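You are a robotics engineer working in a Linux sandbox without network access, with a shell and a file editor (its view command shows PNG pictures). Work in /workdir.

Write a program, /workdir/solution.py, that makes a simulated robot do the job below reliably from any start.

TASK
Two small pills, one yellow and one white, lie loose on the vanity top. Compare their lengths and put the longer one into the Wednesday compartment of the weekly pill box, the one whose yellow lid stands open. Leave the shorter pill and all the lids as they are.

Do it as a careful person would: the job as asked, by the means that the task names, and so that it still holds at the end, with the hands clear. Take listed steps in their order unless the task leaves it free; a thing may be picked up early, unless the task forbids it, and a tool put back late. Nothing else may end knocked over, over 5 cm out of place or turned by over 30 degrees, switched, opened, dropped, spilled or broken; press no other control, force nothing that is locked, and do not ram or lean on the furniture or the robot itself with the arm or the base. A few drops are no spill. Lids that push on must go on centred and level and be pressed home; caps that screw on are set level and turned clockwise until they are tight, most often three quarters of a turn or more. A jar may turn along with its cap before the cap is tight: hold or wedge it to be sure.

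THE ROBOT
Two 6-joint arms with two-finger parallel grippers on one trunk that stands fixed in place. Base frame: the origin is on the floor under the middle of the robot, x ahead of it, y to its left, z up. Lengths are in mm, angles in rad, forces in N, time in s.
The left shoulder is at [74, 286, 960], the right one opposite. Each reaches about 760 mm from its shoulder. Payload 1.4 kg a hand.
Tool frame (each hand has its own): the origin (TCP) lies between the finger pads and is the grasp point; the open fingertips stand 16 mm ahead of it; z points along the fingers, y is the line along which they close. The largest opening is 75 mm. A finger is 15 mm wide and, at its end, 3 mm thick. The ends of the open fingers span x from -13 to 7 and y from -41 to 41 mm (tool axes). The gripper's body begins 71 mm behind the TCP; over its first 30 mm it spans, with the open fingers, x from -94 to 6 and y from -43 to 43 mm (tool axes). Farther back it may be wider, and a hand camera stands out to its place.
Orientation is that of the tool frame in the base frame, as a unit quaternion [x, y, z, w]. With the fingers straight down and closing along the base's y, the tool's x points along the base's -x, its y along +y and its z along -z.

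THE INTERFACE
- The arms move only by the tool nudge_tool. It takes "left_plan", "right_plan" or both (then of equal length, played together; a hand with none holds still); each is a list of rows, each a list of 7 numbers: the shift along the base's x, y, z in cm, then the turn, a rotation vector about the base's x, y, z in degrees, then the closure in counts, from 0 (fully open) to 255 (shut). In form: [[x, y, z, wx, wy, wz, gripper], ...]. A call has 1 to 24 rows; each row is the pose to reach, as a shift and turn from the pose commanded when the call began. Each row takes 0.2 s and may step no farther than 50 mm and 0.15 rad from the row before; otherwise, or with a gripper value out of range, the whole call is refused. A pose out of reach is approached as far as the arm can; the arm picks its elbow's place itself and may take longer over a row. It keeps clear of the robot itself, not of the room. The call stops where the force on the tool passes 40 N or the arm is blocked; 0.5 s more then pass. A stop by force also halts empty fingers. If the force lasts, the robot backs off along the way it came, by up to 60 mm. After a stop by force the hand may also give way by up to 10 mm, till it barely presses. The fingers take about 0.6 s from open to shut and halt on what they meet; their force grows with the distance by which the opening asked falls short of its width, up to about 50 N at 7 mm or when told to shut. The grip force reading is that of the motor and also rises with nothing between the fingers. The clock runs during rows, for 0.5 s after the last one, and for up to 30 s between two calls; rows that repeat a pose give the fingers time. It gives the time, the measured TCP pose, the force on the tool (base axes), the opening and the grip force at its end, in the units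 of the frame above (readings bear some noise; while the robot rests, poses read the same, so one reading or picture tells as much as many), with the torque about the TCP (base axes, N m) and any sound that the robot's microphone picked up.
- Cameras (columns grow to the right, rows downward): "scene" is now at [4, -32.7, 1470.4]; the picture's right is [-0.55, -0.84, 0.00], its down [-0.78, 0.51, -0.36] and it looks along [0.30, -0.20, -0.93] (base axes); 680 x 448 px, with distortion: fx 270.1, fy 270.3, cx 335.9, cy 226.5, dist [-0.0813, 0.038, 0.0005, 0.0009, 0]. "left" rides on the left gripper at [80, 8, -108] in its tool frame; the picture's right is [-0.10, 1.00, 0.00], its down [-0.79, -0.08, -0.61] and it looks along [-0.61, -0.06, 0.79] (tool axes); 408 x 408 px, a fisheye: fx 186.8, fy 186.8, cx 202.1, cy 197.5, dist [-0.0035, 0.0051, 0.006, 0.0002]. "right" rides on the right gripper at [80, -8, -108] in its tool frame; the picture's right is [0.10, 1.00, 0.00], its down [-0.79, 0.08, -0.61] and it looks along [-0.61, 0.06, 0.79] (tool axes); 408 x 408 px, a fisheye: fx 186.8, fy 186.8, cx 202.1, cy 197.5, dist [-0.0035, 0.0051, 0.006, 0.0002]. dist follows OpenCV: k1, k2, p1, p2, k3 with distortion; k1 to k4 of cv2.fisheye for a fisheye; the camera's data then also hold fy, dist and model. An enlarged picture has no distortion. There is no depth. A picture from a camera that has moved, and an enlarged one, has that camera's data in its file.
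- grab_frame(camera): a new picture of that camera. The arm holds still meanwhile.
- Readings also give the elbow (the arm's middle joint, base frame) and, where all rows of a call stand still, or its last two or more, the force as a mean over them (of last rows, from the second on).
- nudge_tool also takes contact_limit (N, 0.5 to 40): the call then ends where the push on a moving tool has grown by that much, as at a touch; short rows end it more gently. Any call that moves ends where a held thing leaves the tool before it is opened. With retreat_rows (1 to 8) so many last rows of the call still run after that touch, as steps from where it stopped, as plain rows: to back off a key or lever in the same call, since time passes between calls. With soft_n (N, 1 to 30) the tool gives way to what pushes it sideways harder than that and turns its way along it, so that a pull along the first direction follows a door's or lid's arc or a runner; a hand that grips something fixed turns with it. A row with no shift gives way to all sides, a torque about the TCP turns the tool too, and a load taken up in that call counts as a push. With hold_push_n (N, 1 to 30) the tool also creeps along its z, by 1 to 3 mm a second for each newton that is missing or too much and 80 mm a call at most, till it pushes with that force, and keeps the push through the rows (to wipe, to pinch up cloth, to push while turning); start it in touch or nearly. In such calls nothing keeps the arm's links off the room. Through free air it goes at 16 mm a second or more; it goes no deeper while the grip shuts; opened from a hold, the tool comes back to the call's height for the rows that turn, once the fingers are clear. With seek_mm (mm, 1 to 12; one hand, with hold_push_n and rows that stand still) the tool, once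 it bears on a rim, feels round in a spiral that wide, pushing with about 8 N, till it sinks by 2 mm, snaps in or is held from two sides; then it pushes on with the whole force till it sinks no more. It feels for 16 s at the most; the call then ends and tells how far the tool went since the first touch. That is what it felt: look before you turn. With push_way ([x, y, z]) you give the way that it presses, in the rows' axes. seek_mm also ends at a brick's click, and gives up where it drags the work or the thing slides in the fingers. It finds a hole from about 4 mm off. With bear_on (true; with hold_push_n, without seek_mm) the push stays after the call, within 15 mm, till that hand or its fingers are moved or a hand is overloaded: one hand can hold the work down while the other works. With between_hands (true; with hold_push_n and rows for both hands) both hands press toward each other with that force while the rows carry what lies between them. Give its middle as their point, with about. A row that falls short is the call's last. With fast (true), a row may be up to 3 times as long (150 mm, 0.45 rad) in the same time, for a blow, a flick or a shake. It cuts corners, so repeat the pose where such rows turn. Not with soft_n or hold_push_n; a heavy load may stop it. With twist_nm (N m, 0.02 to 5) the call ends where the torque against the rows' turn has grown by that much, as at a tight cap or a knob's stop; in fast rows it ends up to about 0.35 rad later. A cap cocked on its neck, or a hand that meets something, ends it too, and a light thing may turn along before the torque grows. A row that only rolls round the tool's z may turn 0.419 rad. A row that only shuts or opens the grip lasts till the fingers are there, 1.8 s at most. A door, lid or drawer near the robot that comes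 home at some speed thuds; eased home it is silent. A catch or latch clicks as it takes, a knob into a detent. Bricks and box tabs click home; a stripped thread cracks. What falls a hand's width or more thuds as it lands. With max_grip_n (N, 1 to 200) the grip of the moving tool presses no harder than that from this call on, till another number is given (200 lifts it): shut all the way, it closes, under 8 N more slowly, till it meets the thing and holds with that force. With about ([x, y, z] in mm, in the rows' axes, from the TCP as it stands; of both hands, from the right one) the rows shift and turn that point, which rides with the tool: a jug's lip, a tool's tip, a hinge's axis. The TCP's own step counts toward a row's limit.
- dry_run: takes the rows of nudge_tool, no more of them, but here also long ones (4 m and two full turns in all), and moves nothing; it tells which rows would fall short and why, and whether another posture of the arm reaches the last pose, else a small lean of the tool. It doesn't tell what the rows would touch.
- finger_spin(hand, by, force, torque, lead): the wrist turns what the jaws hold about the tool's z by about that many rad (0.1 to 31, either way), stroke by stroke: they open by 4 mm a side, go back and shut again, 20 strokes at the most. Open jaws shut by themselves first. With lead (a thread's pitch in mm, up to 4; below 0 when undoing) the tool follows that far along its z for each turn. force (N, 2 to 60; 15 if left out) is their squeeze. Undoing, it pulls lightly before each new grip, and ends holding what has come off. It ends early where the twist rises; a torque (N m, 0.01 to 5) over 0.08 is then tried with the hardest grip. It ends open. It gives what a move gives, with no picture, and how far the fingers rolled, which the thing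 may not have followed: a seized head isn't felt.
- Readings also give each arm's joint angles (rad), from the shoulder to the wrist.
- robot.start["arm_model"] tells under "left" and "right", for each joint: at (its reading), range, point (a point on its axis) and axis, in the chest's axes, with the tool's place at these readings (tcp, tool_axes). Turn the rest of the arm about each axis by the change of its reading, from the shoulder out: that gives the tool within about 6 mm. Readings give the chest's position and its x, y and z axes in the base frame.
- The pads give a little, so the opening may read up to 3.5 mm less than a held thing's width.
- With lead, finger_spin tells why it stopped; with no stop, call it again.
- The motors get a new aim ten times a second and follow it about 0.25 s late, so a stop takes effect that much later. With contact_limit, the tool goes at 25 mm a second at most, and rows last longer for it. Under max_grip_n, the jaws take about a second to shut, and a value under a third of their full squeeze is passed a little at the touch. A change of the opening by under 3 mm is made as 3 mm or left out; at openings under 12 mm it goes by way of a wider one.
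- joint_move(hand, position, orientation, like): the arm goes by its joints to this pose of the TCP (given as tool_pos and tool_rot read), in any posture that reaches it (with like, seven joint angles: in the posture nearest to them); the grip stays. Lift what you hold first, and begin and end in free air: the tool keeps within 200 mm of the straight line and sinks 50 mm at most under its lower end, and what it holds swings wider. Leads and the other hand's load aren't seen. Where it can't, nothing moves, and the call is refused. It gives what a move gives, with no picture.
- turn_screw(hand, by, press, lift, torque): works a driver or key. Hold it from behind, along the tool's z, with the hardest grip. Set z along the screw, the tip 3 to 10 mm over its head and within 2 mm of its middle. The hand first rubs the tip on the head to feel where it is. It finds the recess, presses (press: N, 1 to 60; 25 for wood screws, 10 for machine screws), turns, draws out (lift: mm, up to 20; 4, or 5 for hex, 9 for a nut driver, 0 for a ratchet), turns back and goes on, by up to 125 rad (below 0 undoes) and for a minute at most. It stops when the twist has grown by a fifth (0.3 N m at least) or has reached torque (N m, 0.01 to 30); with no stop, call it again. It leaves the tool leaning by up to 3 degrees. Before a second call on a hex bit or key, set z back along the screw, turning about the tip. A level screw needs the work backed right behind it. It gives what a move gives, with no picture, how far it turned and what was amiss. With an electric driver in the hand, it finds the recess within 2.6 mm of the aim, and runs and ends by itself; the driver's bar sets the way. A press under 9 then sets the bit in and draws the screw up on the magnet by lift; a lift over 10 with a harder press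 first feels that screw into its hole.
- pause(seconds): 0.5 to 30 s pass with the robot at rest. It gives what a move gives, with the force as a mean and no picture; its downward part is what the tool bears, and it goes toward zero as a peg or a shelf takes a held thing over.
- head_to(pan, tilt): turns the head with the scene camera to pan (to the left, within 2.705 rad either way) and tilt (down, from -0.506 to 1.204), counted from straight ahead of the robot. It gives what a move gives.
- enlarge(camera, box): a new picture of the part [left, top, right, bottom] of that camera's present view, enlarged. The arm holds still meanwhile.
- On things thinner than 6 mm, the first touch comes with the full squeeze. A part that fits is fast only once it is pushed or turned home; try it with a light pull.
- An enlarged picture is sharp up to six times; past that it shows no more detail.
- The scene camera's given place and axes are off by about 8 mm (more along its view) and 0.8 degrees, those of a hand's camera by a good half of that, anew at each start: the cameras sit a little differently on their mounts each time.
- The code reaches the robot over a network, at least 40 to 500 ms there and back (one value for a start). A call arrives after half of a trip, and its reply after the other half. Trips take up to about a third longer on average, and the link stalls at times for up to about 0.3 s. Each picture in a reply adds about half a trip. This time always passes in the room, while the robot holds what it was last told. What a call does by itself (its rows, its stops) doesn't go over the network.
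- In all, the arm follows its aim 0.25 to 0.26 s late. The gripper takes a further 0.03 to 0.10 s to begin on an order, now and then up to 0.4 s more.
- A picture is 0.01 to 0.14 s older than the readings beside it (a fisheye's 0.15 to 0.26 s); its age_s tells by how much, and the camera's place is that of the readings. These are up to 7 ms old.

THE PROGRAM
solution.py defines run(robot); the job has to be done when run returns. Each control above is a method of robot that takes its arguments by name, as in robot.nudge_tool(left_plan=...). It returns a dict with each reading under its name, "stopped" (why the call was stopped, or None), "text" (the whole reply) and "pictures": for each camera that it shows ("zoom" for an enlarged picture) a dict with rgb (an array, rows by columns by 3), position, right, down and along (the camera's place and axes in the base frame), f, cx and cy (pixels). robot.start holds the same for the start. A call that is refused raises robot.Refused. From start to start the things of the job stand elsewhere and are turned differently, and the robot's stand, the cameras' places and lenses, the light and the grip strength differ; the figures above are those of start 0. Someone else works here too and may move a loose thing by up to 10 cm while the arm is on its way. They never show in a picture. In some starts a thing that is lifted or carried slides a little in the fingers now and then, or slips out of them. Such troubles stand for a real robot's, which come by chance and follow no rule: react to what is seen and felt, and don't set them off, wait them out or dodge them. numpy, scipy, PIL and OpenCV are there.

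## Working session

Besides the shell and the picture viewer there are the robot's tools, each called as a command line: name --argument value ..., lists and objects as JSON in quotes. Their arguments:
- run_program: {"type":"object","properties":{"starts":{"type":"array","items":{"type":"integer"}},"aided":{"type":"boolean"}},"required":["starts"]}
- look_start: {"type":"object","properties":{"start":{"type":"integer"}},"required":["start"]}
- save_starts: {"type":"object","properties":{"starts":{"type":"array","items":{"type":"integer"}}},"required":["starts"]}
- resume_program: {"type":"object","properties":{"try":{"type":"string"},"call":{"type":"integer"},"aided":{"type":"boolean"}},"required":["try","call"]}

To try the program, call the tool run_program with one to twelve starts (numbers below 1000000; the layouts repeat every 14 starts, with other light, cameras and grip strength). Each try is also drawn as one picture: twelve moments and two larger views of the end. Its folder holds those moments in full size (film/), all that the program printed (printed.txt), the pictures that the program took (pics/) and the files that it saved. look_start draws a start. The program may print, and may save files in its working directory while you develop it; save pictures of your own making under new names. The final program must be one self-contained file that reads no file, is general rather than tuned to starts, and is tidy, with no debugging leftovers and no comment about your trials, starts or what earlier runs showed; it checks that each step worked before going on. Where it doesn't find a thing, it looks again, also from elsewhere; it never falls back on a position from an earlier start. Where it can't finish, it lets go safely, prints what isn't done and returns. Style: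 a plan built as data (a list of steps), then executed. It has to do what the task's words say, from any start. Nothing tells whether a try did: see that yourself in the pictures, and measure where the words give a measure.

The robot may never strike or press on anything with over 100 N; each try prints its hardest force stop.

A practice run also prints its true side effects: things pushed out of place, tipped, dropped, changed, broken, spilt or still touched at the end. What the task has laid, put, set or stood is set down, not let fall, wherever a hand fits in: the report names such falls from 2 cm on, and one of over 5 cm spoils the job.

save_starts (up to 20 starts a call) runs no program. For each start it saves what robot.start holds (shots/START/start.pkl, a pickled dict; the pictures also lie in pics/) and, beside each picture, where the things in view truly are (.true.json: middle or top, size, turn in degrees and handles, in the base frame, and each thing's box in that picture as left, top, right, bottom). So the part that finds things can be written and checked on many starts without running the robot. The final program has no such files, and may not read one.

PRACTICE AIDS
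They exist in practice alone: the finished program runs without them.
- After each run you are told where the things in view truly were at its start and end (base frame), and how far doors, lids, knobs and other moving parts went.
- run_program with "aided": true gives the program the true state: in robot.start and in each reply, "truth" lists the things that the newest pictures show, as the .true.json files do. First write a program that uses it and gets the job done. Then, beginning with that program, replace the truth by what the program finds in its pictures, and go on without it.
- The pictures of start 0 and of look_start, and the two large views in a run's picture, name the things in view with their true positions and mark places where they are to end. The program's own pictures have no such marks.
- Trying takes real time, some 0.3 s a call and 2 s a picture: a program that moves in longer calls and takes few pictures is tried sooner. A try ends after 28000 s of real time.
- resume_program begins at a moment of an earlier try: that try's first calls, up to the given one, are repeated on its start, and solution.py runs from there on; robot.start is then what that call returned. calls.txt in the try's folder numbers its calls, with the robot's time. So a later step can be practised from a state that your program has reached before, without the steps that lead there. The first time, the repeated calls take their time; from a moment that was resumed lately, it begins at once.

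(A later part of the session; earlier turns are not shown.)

View /workdir/pics/a.png

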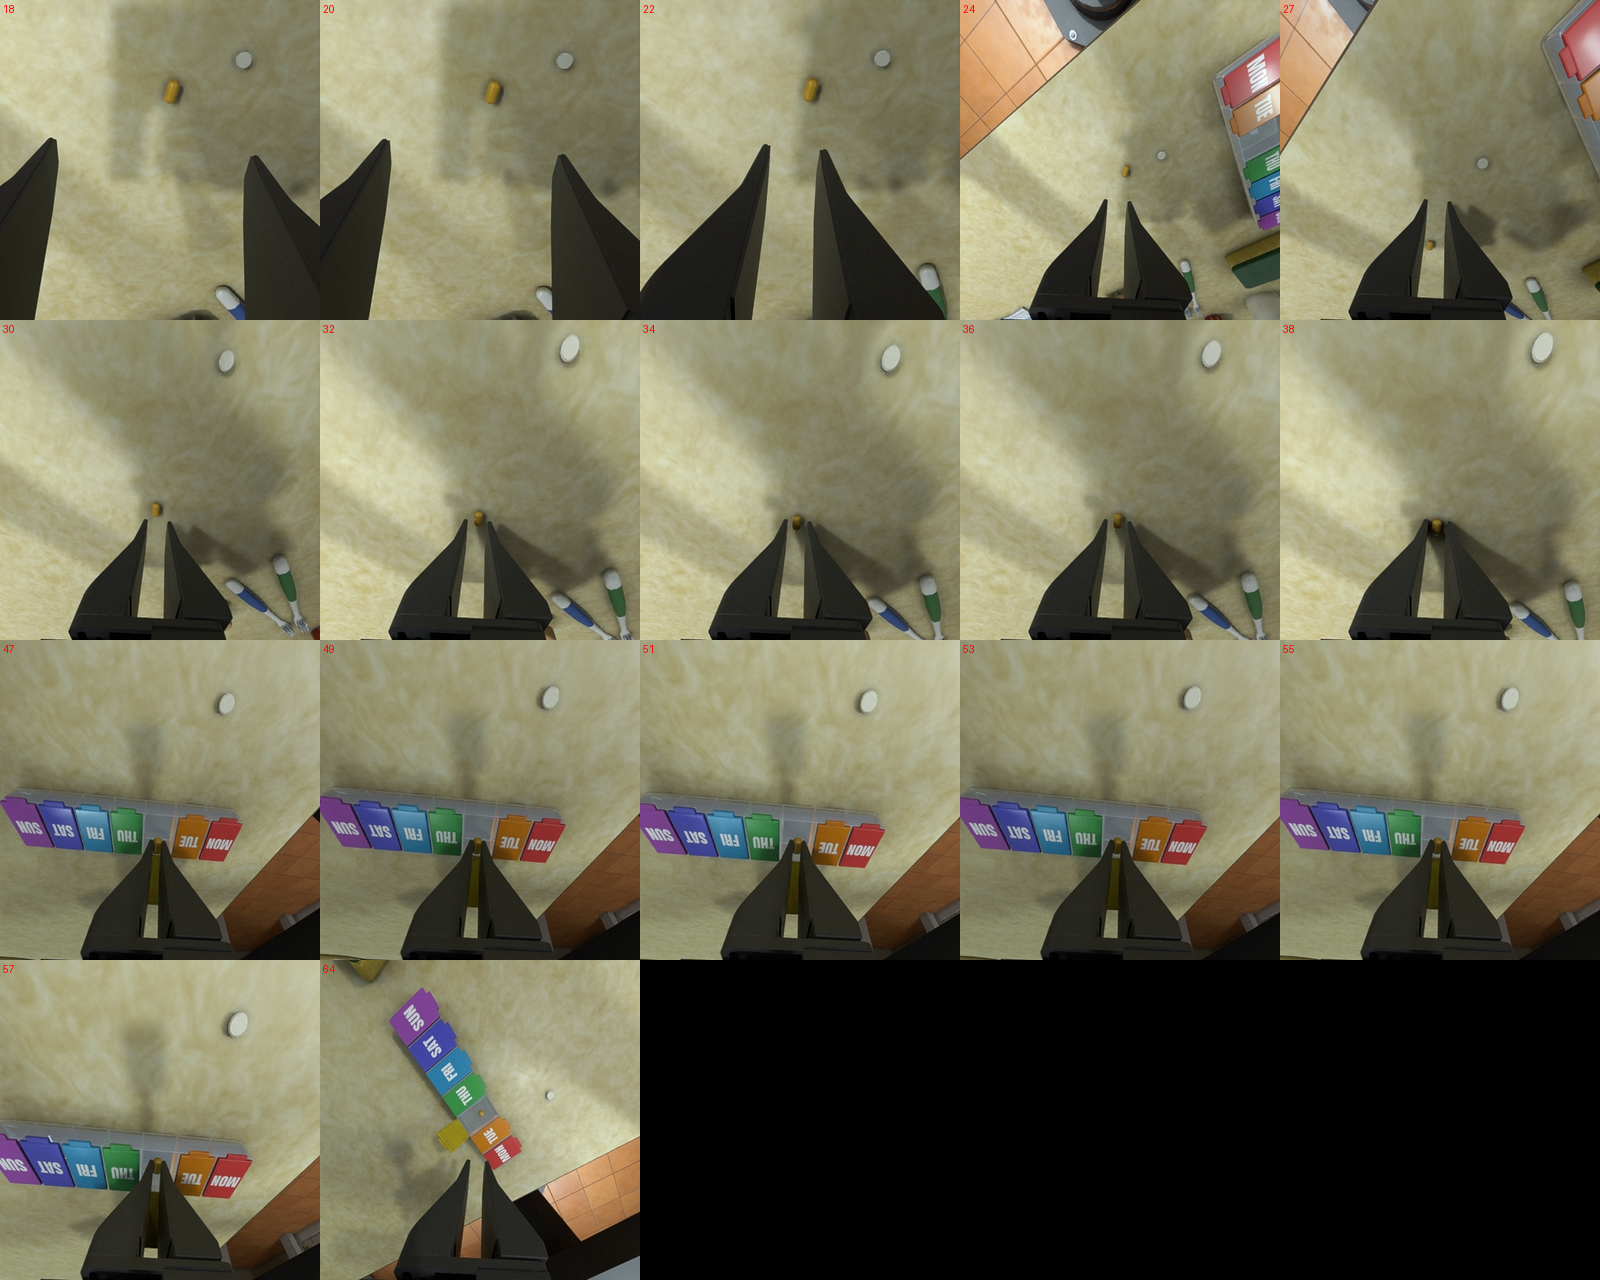

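```bash
cd /workdir && ls runs/016_start30 runs/016_start30/film runs/016_start30/pics && cat runs/016_start30/dev.txt | head -120
```

```text
runs/016_start30:
calls.txt
dev.txt
film
film.png
log.pkl
pics
printed.txt
solution.py

runs/016_start30/film:
00_0s.png
01_14s.png
02_30s.png
03_47s.png
04_65s.png
05_79s.png
06_93s.png
07_107s.png
08_123s.png
09_142s.png
10_162s.png
11_181s.png

runs/016_start30/pics:
000_left.json
000_left.png
000_right.json
000_right.png
000_scene.json
000_scene.png
006_scene.json
006_scene.png
007_zoom.json
007_zoom.png
008_zoom.json
008_zoom.png
009_zoom.json
009_zoom.png
010_zoom.json
010_zoom.png
011_zoom.json
011_zoom.png
012_zoom.json
012_zoom.png
022_zoom.json
022_zoom.png
024_zoom.json
024_zoom.png
027_zoom.json
027_zoom.png
029_zoom.json
029_zoom.png
033_zoom.json
033_zoom.png
037_zoom.json
037_zoom.png
040_zoom.json
040_zoom.png
043_zoom.json
043_zoom.png
046_zoom.json
046_zoom.png
049_zoom.json
049_zoom.png
053_zoom.json
053_zoom.png
061_zoom.json
061_zoom.png
064_zoom.json
064_zoom.png
066_zoom.json
066_zoom.png
069_zoom.json
069_zoom.png
072_zoom.json
072_zoom.png
074_zoom.json
074_zoom.png
083_zoom.json
083_zoom.png
== clear the view (#0)
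== look over the counter (#3)
  box [441.1 -32.6] 0.4 ['y [ 402.  -160.7  803. ] h132 14.9x7.7', 'w [ 409.6 -118.4  803. ] h75 8.6x7.9'] head [-4.4  0.4  7.1]
== compare the pills (#11)
== choose a hand (#11)
   right hold [ 402.  -160.7  800. ] [132.   0.   0.] in box [131.6   0.    0. ] gap 7.7 open 15.7 score 15.2
== reach for the longer pill (#11)
  tips [ 7.4 -2.7 -7.4]
  #23 grip 15.7 -> 15.0 0.0
  #24 look true [ 396.2 -164.2  884.9] miss [-5.8 -3.5 -0.1] [-1.   1.3  7.8] vs hold [-5.8 -3.5 84.9] gap 15.0
      box [440.8 -32. ] 0.3 ['w [ 409. -118.  803.] h82 8.6x7.9', 'y [ 402.1 -160.5  803. ] h131 14.9x7.7']
  #27 look true [ 401.  -162.   830.4] miss [-1.  -1.5 -1.6] [ 0.   0.4 -0.2] vs hold [-1.  -1.5 30.4] gap 15.0
      box [440.5 -32.8] 0.0 ['w [ 409.2 -118.2  803. ] h5 8.6x7.9', 'y [ 444.  -216.1  803. ] h128 14.9x7.7']
  #30 look true [ 444.3 -214.1  833.6] miss [0.3 2.  1.6] [ 0.2 -0.3  0.2] vs hold [ 0.3  2.  33.6] gap 15.0
      box - ['w [ 408.9 -117.5  803. ] h36 8.6x7.9', 'y [ 444.  -216.1  803. ] h130 14.9x7.7']
  #32 look true [ 444.3 -217.8  812.7] miss [ 0.3 -1.8  0.7] [-0.1 -0.1 -0.3] vs hold [ 0.3 -1.8 12.7] gap 15.0
      box - ['w [ 408.9 -117.5  803. ] h22 8.6x7.9', 'y [ 444.  -216.1  803. ] h131 14.9x7.7']
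  #34 look true [ 443.6 -214.7  810.5] miss [-0.4  1.3 -1.5] [-0.1  0.2  0.1] vs hold [-0.4  1.3 10.5] gap 15.0
      box - ['w [ 408.9 -117.5  803. ] h1 8.6x7.9', 'y [ 443.9 -216.   803. ] h130 14.9x7.7']
  #36 look true [ 443.8 -216.3  811.3] miss [-0.2 -0.4 -0.7] [ 0.  -0.1  0.1] vs hold [-0.2 -0.4 11.3] gap 15.0
      box - ['w [ 408.8 -117.5  803. ] h152 8.6x7.9', 'y [ 443.9 -216.1  803. ] h131 14.9x7.7']
   right hold [ 443.9 -216.1  800. ] [131.3   0.    0. ] in box [131.3   0.    0. ] gap 7.7 open 15.7 score 15.2
== pick it up (#36)
  #38 look true [ 445.  -216.3  800.9] miss [ 1.1 -0.2  1.9] [-0.1 -0.1 -0. ] vs hold [ 1.1 -0.2  0.9] gap 15.0
  #39 grip 0.0 -> 6.1 19.1
== carry it to the Wednesday well (#40)
  #47 look true [441.3 -35.  838. ] miss [ 0.1 -1.7 -2. ] [-0.9 -0.1 -0.1] vs hold [ -2.6 181.1  38. ] gap 6.1
      box [440.5 -32.3] 0.2 ['w [ 408.9 -118.2  803. ] h98 8.6x7.9']
  #49 look true [441.  -32.7 834. ] miss [0.5 0.5 3. ] [ 0.3 -0.2 -0. ] vs hold [ -2.9 183.4  34. ] gap 6.1
      box [440.5 -32.3] 0.2 ['w [ 408.9 -118.   803. ] h106 8.6x7.9']
  #51 look true [439.9 -33.9 828.2] miss [-0.6 -0.7 -2.8] [-0.1  0.2 -0.1] vs hold [ -4.  182.2  28.2] gap 6.1
      box [440.5 -32.3] 0.2 ['w [ 408.9 -118.   803. ] h138 8.6x7.9']
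  #53 look true [441.1 -32.4 831.4] miss [0.7 0.8 0.4] [-0.  -0.3  0.1] vs hold [ -2.8 183.7  31.4] gap 6.1
      box [440.5 -32.3] 0.2 ['w [ 408.9 -118.   803. ] h134 8.6x7.9']
  #55 look true [440.3 -32.9 831.9] miss [-0.1  0.3  0.9] [0.2 0.  0. ] vs hold [ -3.6 183.2  31.9] gap 6.1
      box [440.5 -32.3] 0.2 ['w [ 408.9 -118.1  803. ] h80 8.6x7.9']
   right hold [440.5 -33.2 817. ] [-89.8  10.   -0. ] in box [-90.  10.   0.] gap 7.7 open 11.2 score -0.5
== put it in (#55)
  #57 look true [440.6 -33.9 816.1] miss [ 0.1 -0.7 -0.9] [0.  0.1 0. ] vs hold [ 0.1 -0.7 -0.9] gap 6.1
  #58 grip 11.2 -> 11.2 0.0
== see that it is there (#60)
  #64 look true [414.  -10.9 906.6] miss [-1.   0.  -1.9] [-0.3  0.5 -0.2] vs hold [-26.4  22.3  89.6] gap 11.2
      box [440.8 -32.1] 0.1 []
== take the hands away (#64)
```

```bash
cd /workdir && cat src/1_head.py src/2_vision.py
```

```text
"""Put the longer of two pills into the open Wednesday well of a weekly pill box.

The head camera draws a chart of the counter with the box and the pills on it. The arm's own
readings are too coarse for a pill, so the hand finds its true pose on that chart by matching the
counter's marbling in its own camera. Lengths are in mm; poses are 4 x 4 matrices.
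"""
import itertools
from dataclasses import dataclass, replace

import cv2
import numpy as np
from scipy.optimize import least_squares, minimize
from scipy.spatial.transform import Rotation

# The counter, and the part of it that is charted.
COUNTER = 800.0
CHART_LOW, CHART_HIGH = np.array([220.0, -440.0]), np.array([780.0, 440.0])
PIXEL = 0.5

# The pill box in its own frame: the origin is on the counter under the middle of the open well,
# x runs from Monday to Sunday and y toward the hinges.
DAY_PITCH = 26.0
LID_HUES = {-2: 358, -1: 29, 1: 130, 2: 198, 3: 243, 4: 294}  # shut lids, by place in the row
LID_HALF_WIDTH, LID_FRONT, LID_BACK = 12.3, -21.0, 21.0
LID_MIDDLE, LID_TOP, RIM, WELL_FLOOR = 24.0, 25.0, 22.0, 2.0
WELL_HALF = np.array([12.0, 19.5])
BOX_LOW, BOX_HIGH = np.array([-67.0, -25.0]), np.array([119.0, 23.0])
OPEN_LID_HINGE, OPEN_LID_EDGE = np.array([20.0, 23.0]), np.array([43.5, 64.0])  # (y, z)

PILL_MIDDLE = 3.0  # over what it lies on


class Setback(Exception):
    """A step did not work out; the job has to be taken up again."""


# ---------------------------------------------------------------- geometry

def pose(position, rotation=np.eye(3)):
    position = np.asarray(position, float)
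    result = np.zeros(np.broadcast_shapes(position.shape[:-1], rotation.shape[:-2]) + (4, 4))
    result[..., :3, :3], result[..., :3, 3], result[..., 3, 3] = rotation, position, 1
    return result


def flat_pose(x, y, yaw):
    return pose([x, y, COUNTER], Rotation.from_euler("z", yaw).as_matrix())


def from_frame(frame, points):
    return points @ frame[..., :3, :3].swapaxes(-1, -2) + frame[..., None, :3, 3]


def into_frame(frame, points):
    return (points - frame[..., None, :3, 3]) @ frame[..., :3, :3]


def turn_between(start, end):
    """The rotation vector, in base axes, that turns one pose into another."""
    return Rotation.from_matrix(end[..., :3, :3] @ start[..., :3, :3].swapaxes(-1, -2)).as_rotvec()


def norm(vectors):
    return np.linalg.norm(vectors, axis=-1)


def combinations(*values):
    """Every combination of the values, one per row."""
    return np.stack(np.meshgrid(*values, indexing="ij"), -1).reshape(-1, len(values)).astype(float)


# ---------------------------------------------------------------- pictures

@dataclass
class View:
    """A picture with its pinhole camera."""
    rgb: np.ndarray
    camera: np.ndarray
    focal: float
    centre: np.ndarray

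    @classmethod
    def of(cls, picture):
        axes = np.array([picture["right"], picture["down"], picture["along"]]).T
        camera = pose(picture["position"], Rotation.from_matrix(axes).as_matrix())
        return cls(picture["rgb"], camera, picture["f"], np.array([picture["cx"], picture["cy"]]))

    @property
    def eye(self):
        return self.camera[:3, 3]

    def moved(self, motion):
        return replace(self, camera=motion @ self.camera)

    def project(self, points):
        local = into_frame(self.camera, points)
        return self.centre + self.focal * local[..., :2] / np.maximum(local[..., 2:], 1e-3)

    def cast(self, points, height):
        """Where the lines of sight through the points meet a level plane."""
        rays = points - self.eye
        return self.eye + rays * (height - self.eye[2]) / rays[..., 2:]


class TopView:
    """Pictures redrawn as seen from straight above a level plane; rows run along x, columns along y."""

    def __init__(self, views, low, high, height):
        self.low, self.height = np.round(low), height
        self.eye = views[0].eye
        shape = tuple(np.round((high - low) / PIXEL).astype(int))
        self.points = self.place(np.dstack(np.indices(shape)))
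        total, weight = np.zeros(shape + (3,), np.float32), np.zeros(shape, np.float32)
        for view in views:
            pixels = view.project(self.points).astype(np.float32)
            inset = np.minimum(pixels, np.float32(view.rgb.shape[1::-1]) - 1 - pixels).min(-1)
            share = np.maximum(inset - 1, 0) * (norm(self.points - view.eye) < 3 * (view.eye[2] - height))
            total += cv2.remap(view.rgb, pixels, None, cv2.INTER_LINEAR) * share[..., None]
            weight += share
        self.seen = weight > 0
        self.rgb = total / np.maximum(weight, 1e-6)[..., None]

    @classmethod
    def below(cls, view, height):
        """The part of the plane that a hand's camera sees well."""
        reach = min(view.eye[2] - height + 20, 220)
        middle = view.eye[:2] + reach * view.camera[:2, 2]
        return cls([view], middle - reach, middle + reach, height)

    def place(self, cells):
        flat = self.low + PIXEL * np.asarray(cells)
        return np.concatenate([flat, np.full(flat.shape[:-1] + (1,), self.height)], -1)

    def cells(self, points):
        return (points[..., :2] - self.low) / PIXEL

    def sample(self, image, points):
        cells = self.cells(points).astype(np.float32)[None, :, ::-1].copy()
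        return cv2.remap(image, cells, None, cv2.INTER_LINEAR)[0]


def blur(image, mm):
    return cv2.GaussianBlur(image, (0, 0), mm / PIXEL)


def disc(mm):
    size = 2 * round(mm / PIXEL) + 1
    return cv2.getStructuringElement(cv2.MORPH_ELLIPSE, (size, size))


def grown(mask, mm):
    return cv2.dilate(mask.astype(np.uint8), disc(mm)) > 0


def tints(rgb):
    """Brightness, warmth (red over blue) and redness (red over green), all as logarithms."""
    light = np.log(rgb.astype(np.float32) + 4)
    return light.mean(-1), light[..., 0] - light[..., 2], light[..., 0] - light[..., 1]


def bare_counter(top):
    """Where the top view has the counter's colour: the commonest one that is not dark."""
    bright, warm, red = tints(top.rgb)
    lit = top.seen & (bright > np.percentile(bright[top.seen], 80) - 0.9)
    counts, warms, reds = np.histogram2d(warm[lit], red[lit], 40, [[0, 1], [-0.2, 0.3]])
    row, column = np.unravel_index(cv2.GaussianBlur(counts, (0, 0), 2).argmax(), counts.shape)
    return lit & (abs(warm - warms[row]) < 0.3) & (abs(red - reds[column]) < 0.12)


# ---------------------------------------------------------------- the hand's place on the chart

def marbling(top):
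    """The counter's pattern, freed from light and shadow, and where it can be seen."""
    mask = (~grown(~bare_counter(top), 1.5)).astype(np.float32)
    warm = tints(top.rgb)[1]

    def mean(image, mm):
        return blur(image * mask, mm) / (blur(mask, mm) + 1e-4)

    pattern = (mean(warm, 0.75) - mean(warm, 3.5)) * mask
    return pattern / np.sqrt(mean(pattern ** 2, 5) + 1e-6), mask


def peak(scores):
    """The best cell of a score map, to a fraction of a cell; None if it lies on the border."""
    row, column = np.unravel_index(scores.argmax(), scores.shape)
    if not (0 < row < scores.shape[0] - 1 and 0 < column < scores.shape[1] - 1):
        return None
    before, best, after = np.array([scores[row - 1:row + 2, column], scores[row, column - 1:column + 2]]).T
    return np.array([row, column]) + 0.5 * (before - after) / (before - 2 * best + after - 1e-9)


class Chart:
    """The counter as the head camera sees it."""
    PATCH = 28  # half the side of a matched patch, in cells

    def __init__(self, views):
        self.views = views
        self.top = TopView(views, CHART_LOW, CHART_HIGH, COUNTER)
        self.pattern = marbling(self.top)[0]

    def matches(self, view, reach):
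        """Pairs of points: where the view puts a patch of marbling, and where the chart has it."""
        top = TopView.below(view, COUNTER)
        pattern, mask = marbling(top)
        half, pairs = self.PATCH, []
        spread, stride = half + round(reach / PIXEL), max(20, len(mask) // 20)
        for cell in combinations(*(range(half, size - half, stride) for size in mask.shape)).astype(int):
            patch = tuple(slice(middle - half, middle + half + 1) for middle in cell)
            charted = np.round(self.top.cells(top.place(cell))).astype(int)
            low, high = np.maximum(charted - spread, 0), np.clip(charted + spread + 1, 0, self.pattern.shape)
            if mask[patch].mean() < 0.8 or (high - low).min() < 2 * half + 3:
                continue
            window = self.pattern[low[0]:high[0], low[1]:high[1]]
            scores = cv2.matchTemplate(window, pattern[patch], cv2.TM_CCOEFF_NORMED)
            best = peak(scores)
            if best is not None and scores.max() > 0.45:
                pairs.append([top.place(cell), self.top.place(low + half + best)])
        return np.array(pairs).reshape(-1, 2, 3).swapaxes(0, 1)

    def locate(self, view, doubt):
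        """The view with its camera where it truly is on the chart, or None."""
        for reach in (doubt, 5, 2.5):
            seen, charted = self.matches(view, reach)
            if len(seen) < 10:
                return None
            flat = [points[:, :2].astype(np.float32) for points in (seen, charted)]
            agree = cv2.estimateAffine2D(*flat, ransacReprojThreshold=min(reach / 2, 4))[1].ravel() > 0
            if agree.sum() < 10:
                return None

            def motion(change):
                return pose(view.eye + change[:3], Rotation.from_rotvec(change[3:] / 100).as_matrix()) @ pose(-view.eye)

            def misfit(change):
                moved = motion(change)
                landed = view.moved(moved).cast(from_frame(moved, seen[agree]), COUNTER)
                return np.r_[(landed - charted[agree])[:, :2].ravel(), 0.02 * change]

            fit = least_squares(misfit, np.zeros(6), loss="soft_l1", f_scale=0.3)
            view = view.moved(motion(fit.x))
        return view if np.median(abs(fit.fun)) < 0.4 else None


# ---------------------------------------------------------------- the pill box

def lid_colours(top):
    """For each shut lid, how well every cell has its colour (0 to 1)."""
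    hue, saturation, value = cv2.split(cv2.cvtColor(top.rgb / 255, cv2.COLOR_RGB2HSV))
    colours = {}
    for day, wanted in LID_HUES.items():
        width, pale = (16, 0.45) if day == -1 else (28, 0.22)
        apart = abs((hue - wanted + 180) % 360 - 180)
        colours[day] = np.clip(2 - 2 * apart / width, 0, 1) * np.clip((saturation - pale) / 0.2, 0, 1) * (value > 0.15)
    return colours


def lid_outline():
    """Points on the edges of a lid, away from its letters and its tab, with their outward normals."""
    sides = [(x * LID_HALF_WIDTH, y, 0, x, 0, 0) for x in (-1, 1) for y in (-18, -15, -12, 12, 15, 18)]
    back = [(x, LID_BACK, 0, 0, 1, 0) for x in (-10, -6, -2, 2, 6, 10)]
    front = [(x, LID_FRONT, 0, 0, -1, 0) for x in (-10.5, -10, -9.5, 9.5, 10, 10.5)]
    outline = np.array(sides + back + front, float)
    return outline[:, :3], outline[:, 3:]


def guess_box(top, colours):
    """The place and turn at which the row of lid colours fits best, roughly."""
    step = 4
    letters = np.ones((round(15 / PIXEL) + 1,) * 2, np.uint8)
    coarse = {day: blur(cv2.morphologyEx(image, cv2.MORPH_CLOSE, letters), 9)[::step, ::step]
              for day, image in colours.items()}
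    best = (-1, None)
    for yaw in np.radians(np.arange(0, 360, 4)):
        stride = DAY_PITCH / PIXEL / step * np.array([np.sin(yaw), np.cos(yaw)])
        total = sum(cv2.warpAffine(image, np.c_[np.eye(2), -day * stride], image.shape[::-1])
                    for day, image in coarse.items())
        if total.max() > best[0]:
            cell = np.array(np.unravel_index(total.argmax(), total.shape))
            best = (total.max(), [*top.place(step * cell)[:2], yaw])
    return best[1]


def find_box(top, near=None):
    """The box's pose and how large it appears (1 is true size) in a top view at lid height, or None."""
    colours = lid_colours(top)
    points, normals = lid_outline()

    def contrast(fit, images, width):
        frame, steps = flat_pose(*fit[:2], fit[2] / 50), []
        for day, image in images.items():
            edge = (points + [day * DAY_PITCH, 0, 0]) * (1 + fit[3] / 50)
            inner, outer = (top.sample(image, from_frame(frame, edge + side * width * normals)) for side in (-1, 1))
            steps.append(inner - outer)
        return np.array(steps)

    for known in ([] if near is None else [near]) + [None]:
        x, y, yaw = guess_box(top, colours) if known is None else (*known[:2, 3], np.arctan2(known[1, 0], known[0, 0]))
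        fit = np.array([x, y, 50 * yaw, 0])
        for width in (3, 1.2):
            images = {day: blur(image, width * 0.7) for day, image in colours.items()}
            simplex = fit + np.r_[np.zeros((1, 4)), width / 2 * np.eye(4)]
            fit = minimize(lambda fit: 0.05 * fit[3] ** 2 - contrast(fit, images, width).sum(), fit, method="Nelder-Mead",
                           options={"initial_simplex": simplex, "xatol": 0.02, "fatol": 0.02}).x
        clear = contrast(fit, colours, 1.5) > 0.4
        if (clear.mean(1) > 0.4).sum() >= 2 and clear[:, normals[:, 1] != 0].sum() >= 10 and abs(fit[3]) < 2.5:
            return flat_pose(*fit[:2], fit[2] / 50), 1 + fit[3] / 50
    return None


def open_lid(count=12):
    """Points all over the open lid, in the box's frame."""
    across, along = combinations(np.linspace(-LID_HALF_WIDTH, LID_HALF_WIDTH, 7), np.linspace(0, 1, count)).T
    return np.c_[across, OPEN_LID_HINGE + along[:, None] * (OPEN_LID_EDGE - OPEN_LID_HINGE)]


def hidden_by_box(top, view, box):
    """The cells of a top view that the box's body, and those that its open lid, covers."""
    body = combinations(*zip(BOX_LOW + [1, 2], BOX_HIGH - 1), (0, LID_TOP))
    masks = []
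    for points in (body, open_lid(2)):
        cells = top.cells(view.cast(from_frame(box, points), top.height))[:, ::-1]
        mask = np.zeros(top.seen.shape, np.uint8)
        masks.append(cv2.fillConvexPoly(mask, cv2.convexHull(np.round(cells).astype(np.int32)), 1) > 0)
    return masks


# ---------------------------------------------------------------- the pills

@dataclass
class Pill:
    colour: str
    middle: np.ndarray
    heading: float
    length: float
    width: float


def measure_pill(colour, top, points):
    """A pill from the points within its outline, which its height draws out when seen at a slant."""
    middle = points.mean(0)
    slant = (middle - top.eye)[:2] / (top.eye - middle)[2]
    spread = np.cov(points[:, :2].T) - np.outer(slant, slant) * (PILL_MIDDLE / 2) ** 2
    squares, axes = np.linalg.eigh(spread)
    width, length = 3.85 * np.sqrt(np.maximum(squares, 0)) + PIXEL
    return Pill(colour, middle, np.arctan2(axes[1, 1], axes[0, 1]), length, width)


def against_counter(top):
    """The tints of every cell less those of the bare counter around it."""
    counter = bare_counter(top)[..., None]
    size = top.seen.shape[::-1]
    small = cv2.resize(np.dstack([top.rgb * counter, counter]).astype(np.float32), None, fx=0.125, fy=0.125,
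                       interpolation=cv2.INTER_AREA)
    mean = cv2.resize(cv2.GaussianBlur(small, (0, 0), 4), size)
    mean = mean[..., :3] / (mean[..., 3:] + 1e-6)
    alike = abs(tints(top.rgb)[1] - tints(mean)[1])[..., None] < 0.15
    filled = np.where(counter & alike, top.rgb, mean)
    around = cv2.medianBlur(filled.astype(np.uint8), 2 * round(12 / PIXEL) + 1)
    return [blur(here - there, 0.3) for here, there in zip(tints(top.rgb), tints(around))]


def cleaned(mask, mm):
    return cv2.morphologyEx(mask.astype(np.uint8), cv2.MORPH_OPEN, disc(mm))


def pill_sized(mask):
    """The patches of a mask that are as large as a pill, numbered from 1."""
    _, labels, stats, _ = cv2.connectedComponentsWithStats(cleaned(mask, 1))
    area = stats[:, cv2.CC_STAT_AREA] * PIXEL ** 2
    fits = (20 < area) & (area < 260)
    return (np.cumsum(fits) * fits)[labels]


def find_pills(top, view, box):
    """Small yellow or white things that lie by themselves on the counter, the clearest first."""
    bright, warm, red = against_counter(top)
    boxed = np.logical_or(*hidden_by_box(top, view, box))
    free = top.seen & ~boxed
    strength = {"yellow": warm / 0.45 * ((red > 0) & (red < 0.33)),
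                "white": (bright - warm / 2) / 0.16 * ((warm < -0.1) & (abs(red) < 0.15))}
    patches = {colour: pill_sized(free & (image > 1)) for colour, image in strength.items()}
    shade = (bright < -0.4) & (abs(warm + 0.2) < 0.3) & (abs(red) < 0.2)
    excused = shade | grown(boxed | (sum(patches.values()) > 0), 2)
    plain = free & (abs(warm) < 0.15) & (abs(red) < 0.06)
    green_or_blue = free & ((warm < -0.8) | (red < -0.3))
    found = []
    for colour, labels in patches.items():
        for label in range(1, labels.max() + 1):
            rows, columns = np.nonzero(labels == label)
            near = np.s_[max(rows.min() - 24, 0):rows.max() + 25, max(columns.min() - 24, 0):columns.max() + 25]
            blob = labels[near] == label
            ring, wide_ring = (grown(blob, mm) & ~excused[near] for mm in (6, 12))
            pill = measure_pill(colour, top, top.points[near][blob])
            vivid, alone = strength[colour][near][blob].mean(), plain[near][ring].sum() / (ring.sum() + 1)
            whole = top.seen[near][grown(blob, 1.5)].all() and 4 < pill.width < 14 and pill.length < 28
            if whole and vivid > 1.45 and alone > 0.5 and green_or_blue[near][wide_ring].mean() < 0.015:
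                found.append((vivid * alone ** 2, pill))
    return [pill for _, pill in sorted(found, key=lambda entry: -entry[0])]


def shows_in_well(view, box, colour):
    """Whether a pill of that colour is to be seen in the open well."""
    top = TopView([view], box[:2, 3] - 30, box[:2, 3] + 30, COUNTER + WELL_FLOOR + PILL_MIDDLE)
    inside = top.seen & ~grown(hidden_by_box(top, view, box)[1], 1)
    for points in (top.points, view.cast(top.points, COUNTER + LID_TOP)):
        inside &= (abs(into_frame(box, points)[..., :2]) < WELL_HALF).all(-1)
    if not inside.any():
        return False
    hue, saturation, value = cv2.split(cv2.cvtColor(top.rgb / 255, cv2.COLOR_RGB2HSV))
    if colour == "yellow":
        alike = (abs(hue - 42) < 14) & (saturation > 0.5)
    else:
        alike = (saturation < 0.25) & (value > 1.25 * np.median(value[inside]))
    return cleaned(inside & alike, 1).sum() * PIXEL ** 2 > 15


def find_clutter(top, view, box):
    """Points over whatever else stands on the counter; the wider a thing, the taller it is taken to be."""
    bright, warm, _ = against_counter(top)
    things = top.seen & (~bare_counter(top) | ((warm < -0.15) & (bright > -0.1)))
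    things = cleaned(things & ~grown(np.logical_or(*hidden_by_box(top, view, box)), 5), 2)
    _, labels, stats, _ = cv2.connectedComponentsWithStats(things)
    beyond_edge = grown(~top.seen, 3) & (top.points[..., 0] < top.points[..., 0].mean())
    beyond_edge[0] = True
    keep = stats[:, cv2.CC_STAT_AREA] * PIXEL ** 2 > 260
    keep[labels[beyond_edge]] = keep[0] = False
    inset = cv2.distanceTransform(keep[labels].astype(np.uint8), cv2.DIST_L2, 3)[::12, ::12] * PIXEL
    points = top.points[::12, ::12][inset > 0]
    points[:, 2] += np.minimum(15 + 3 * inset[inset > 0], 60)
    return points


def find_fingertip(view, expected, side):
    """The topmost point of the dark, grey finger on that side (-1 or 1) of the picture, or None."""
    reach = int(view.focal * 0.085)
    left, upper = max(int(expected[0] + (side / 3 - 1) * reach), 0), int(expected[1]) - reach
    window = cv2.GaussianBlur(view.rgb[upper:upper + 3 * reach, left:left + 2 * reach].astype(np.float32), (0, 0), 0.7)
    value = window.max(-1)
    dark, light = np.percentile(value[-reach // 2:], 10), np.percentile(value[:reach], 25)
    _, labels = cv2.connectedComponents(((value < (dark + light) / 2) & (window.min(-1) > 0.6 * value)).astype(np.uint8))
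    rows, columns = np.nonzero(labels == np.bincount(labels[-1], minlength=2)[1:].argmax() + 1)
    if light < 1.4 * dark or len(rows) == 0 or rows.min() == 0:
        return None
    return np.array([left + columns[rows <= rows.min() + view.focal / 100].mean(), upper + rows.min()])
```

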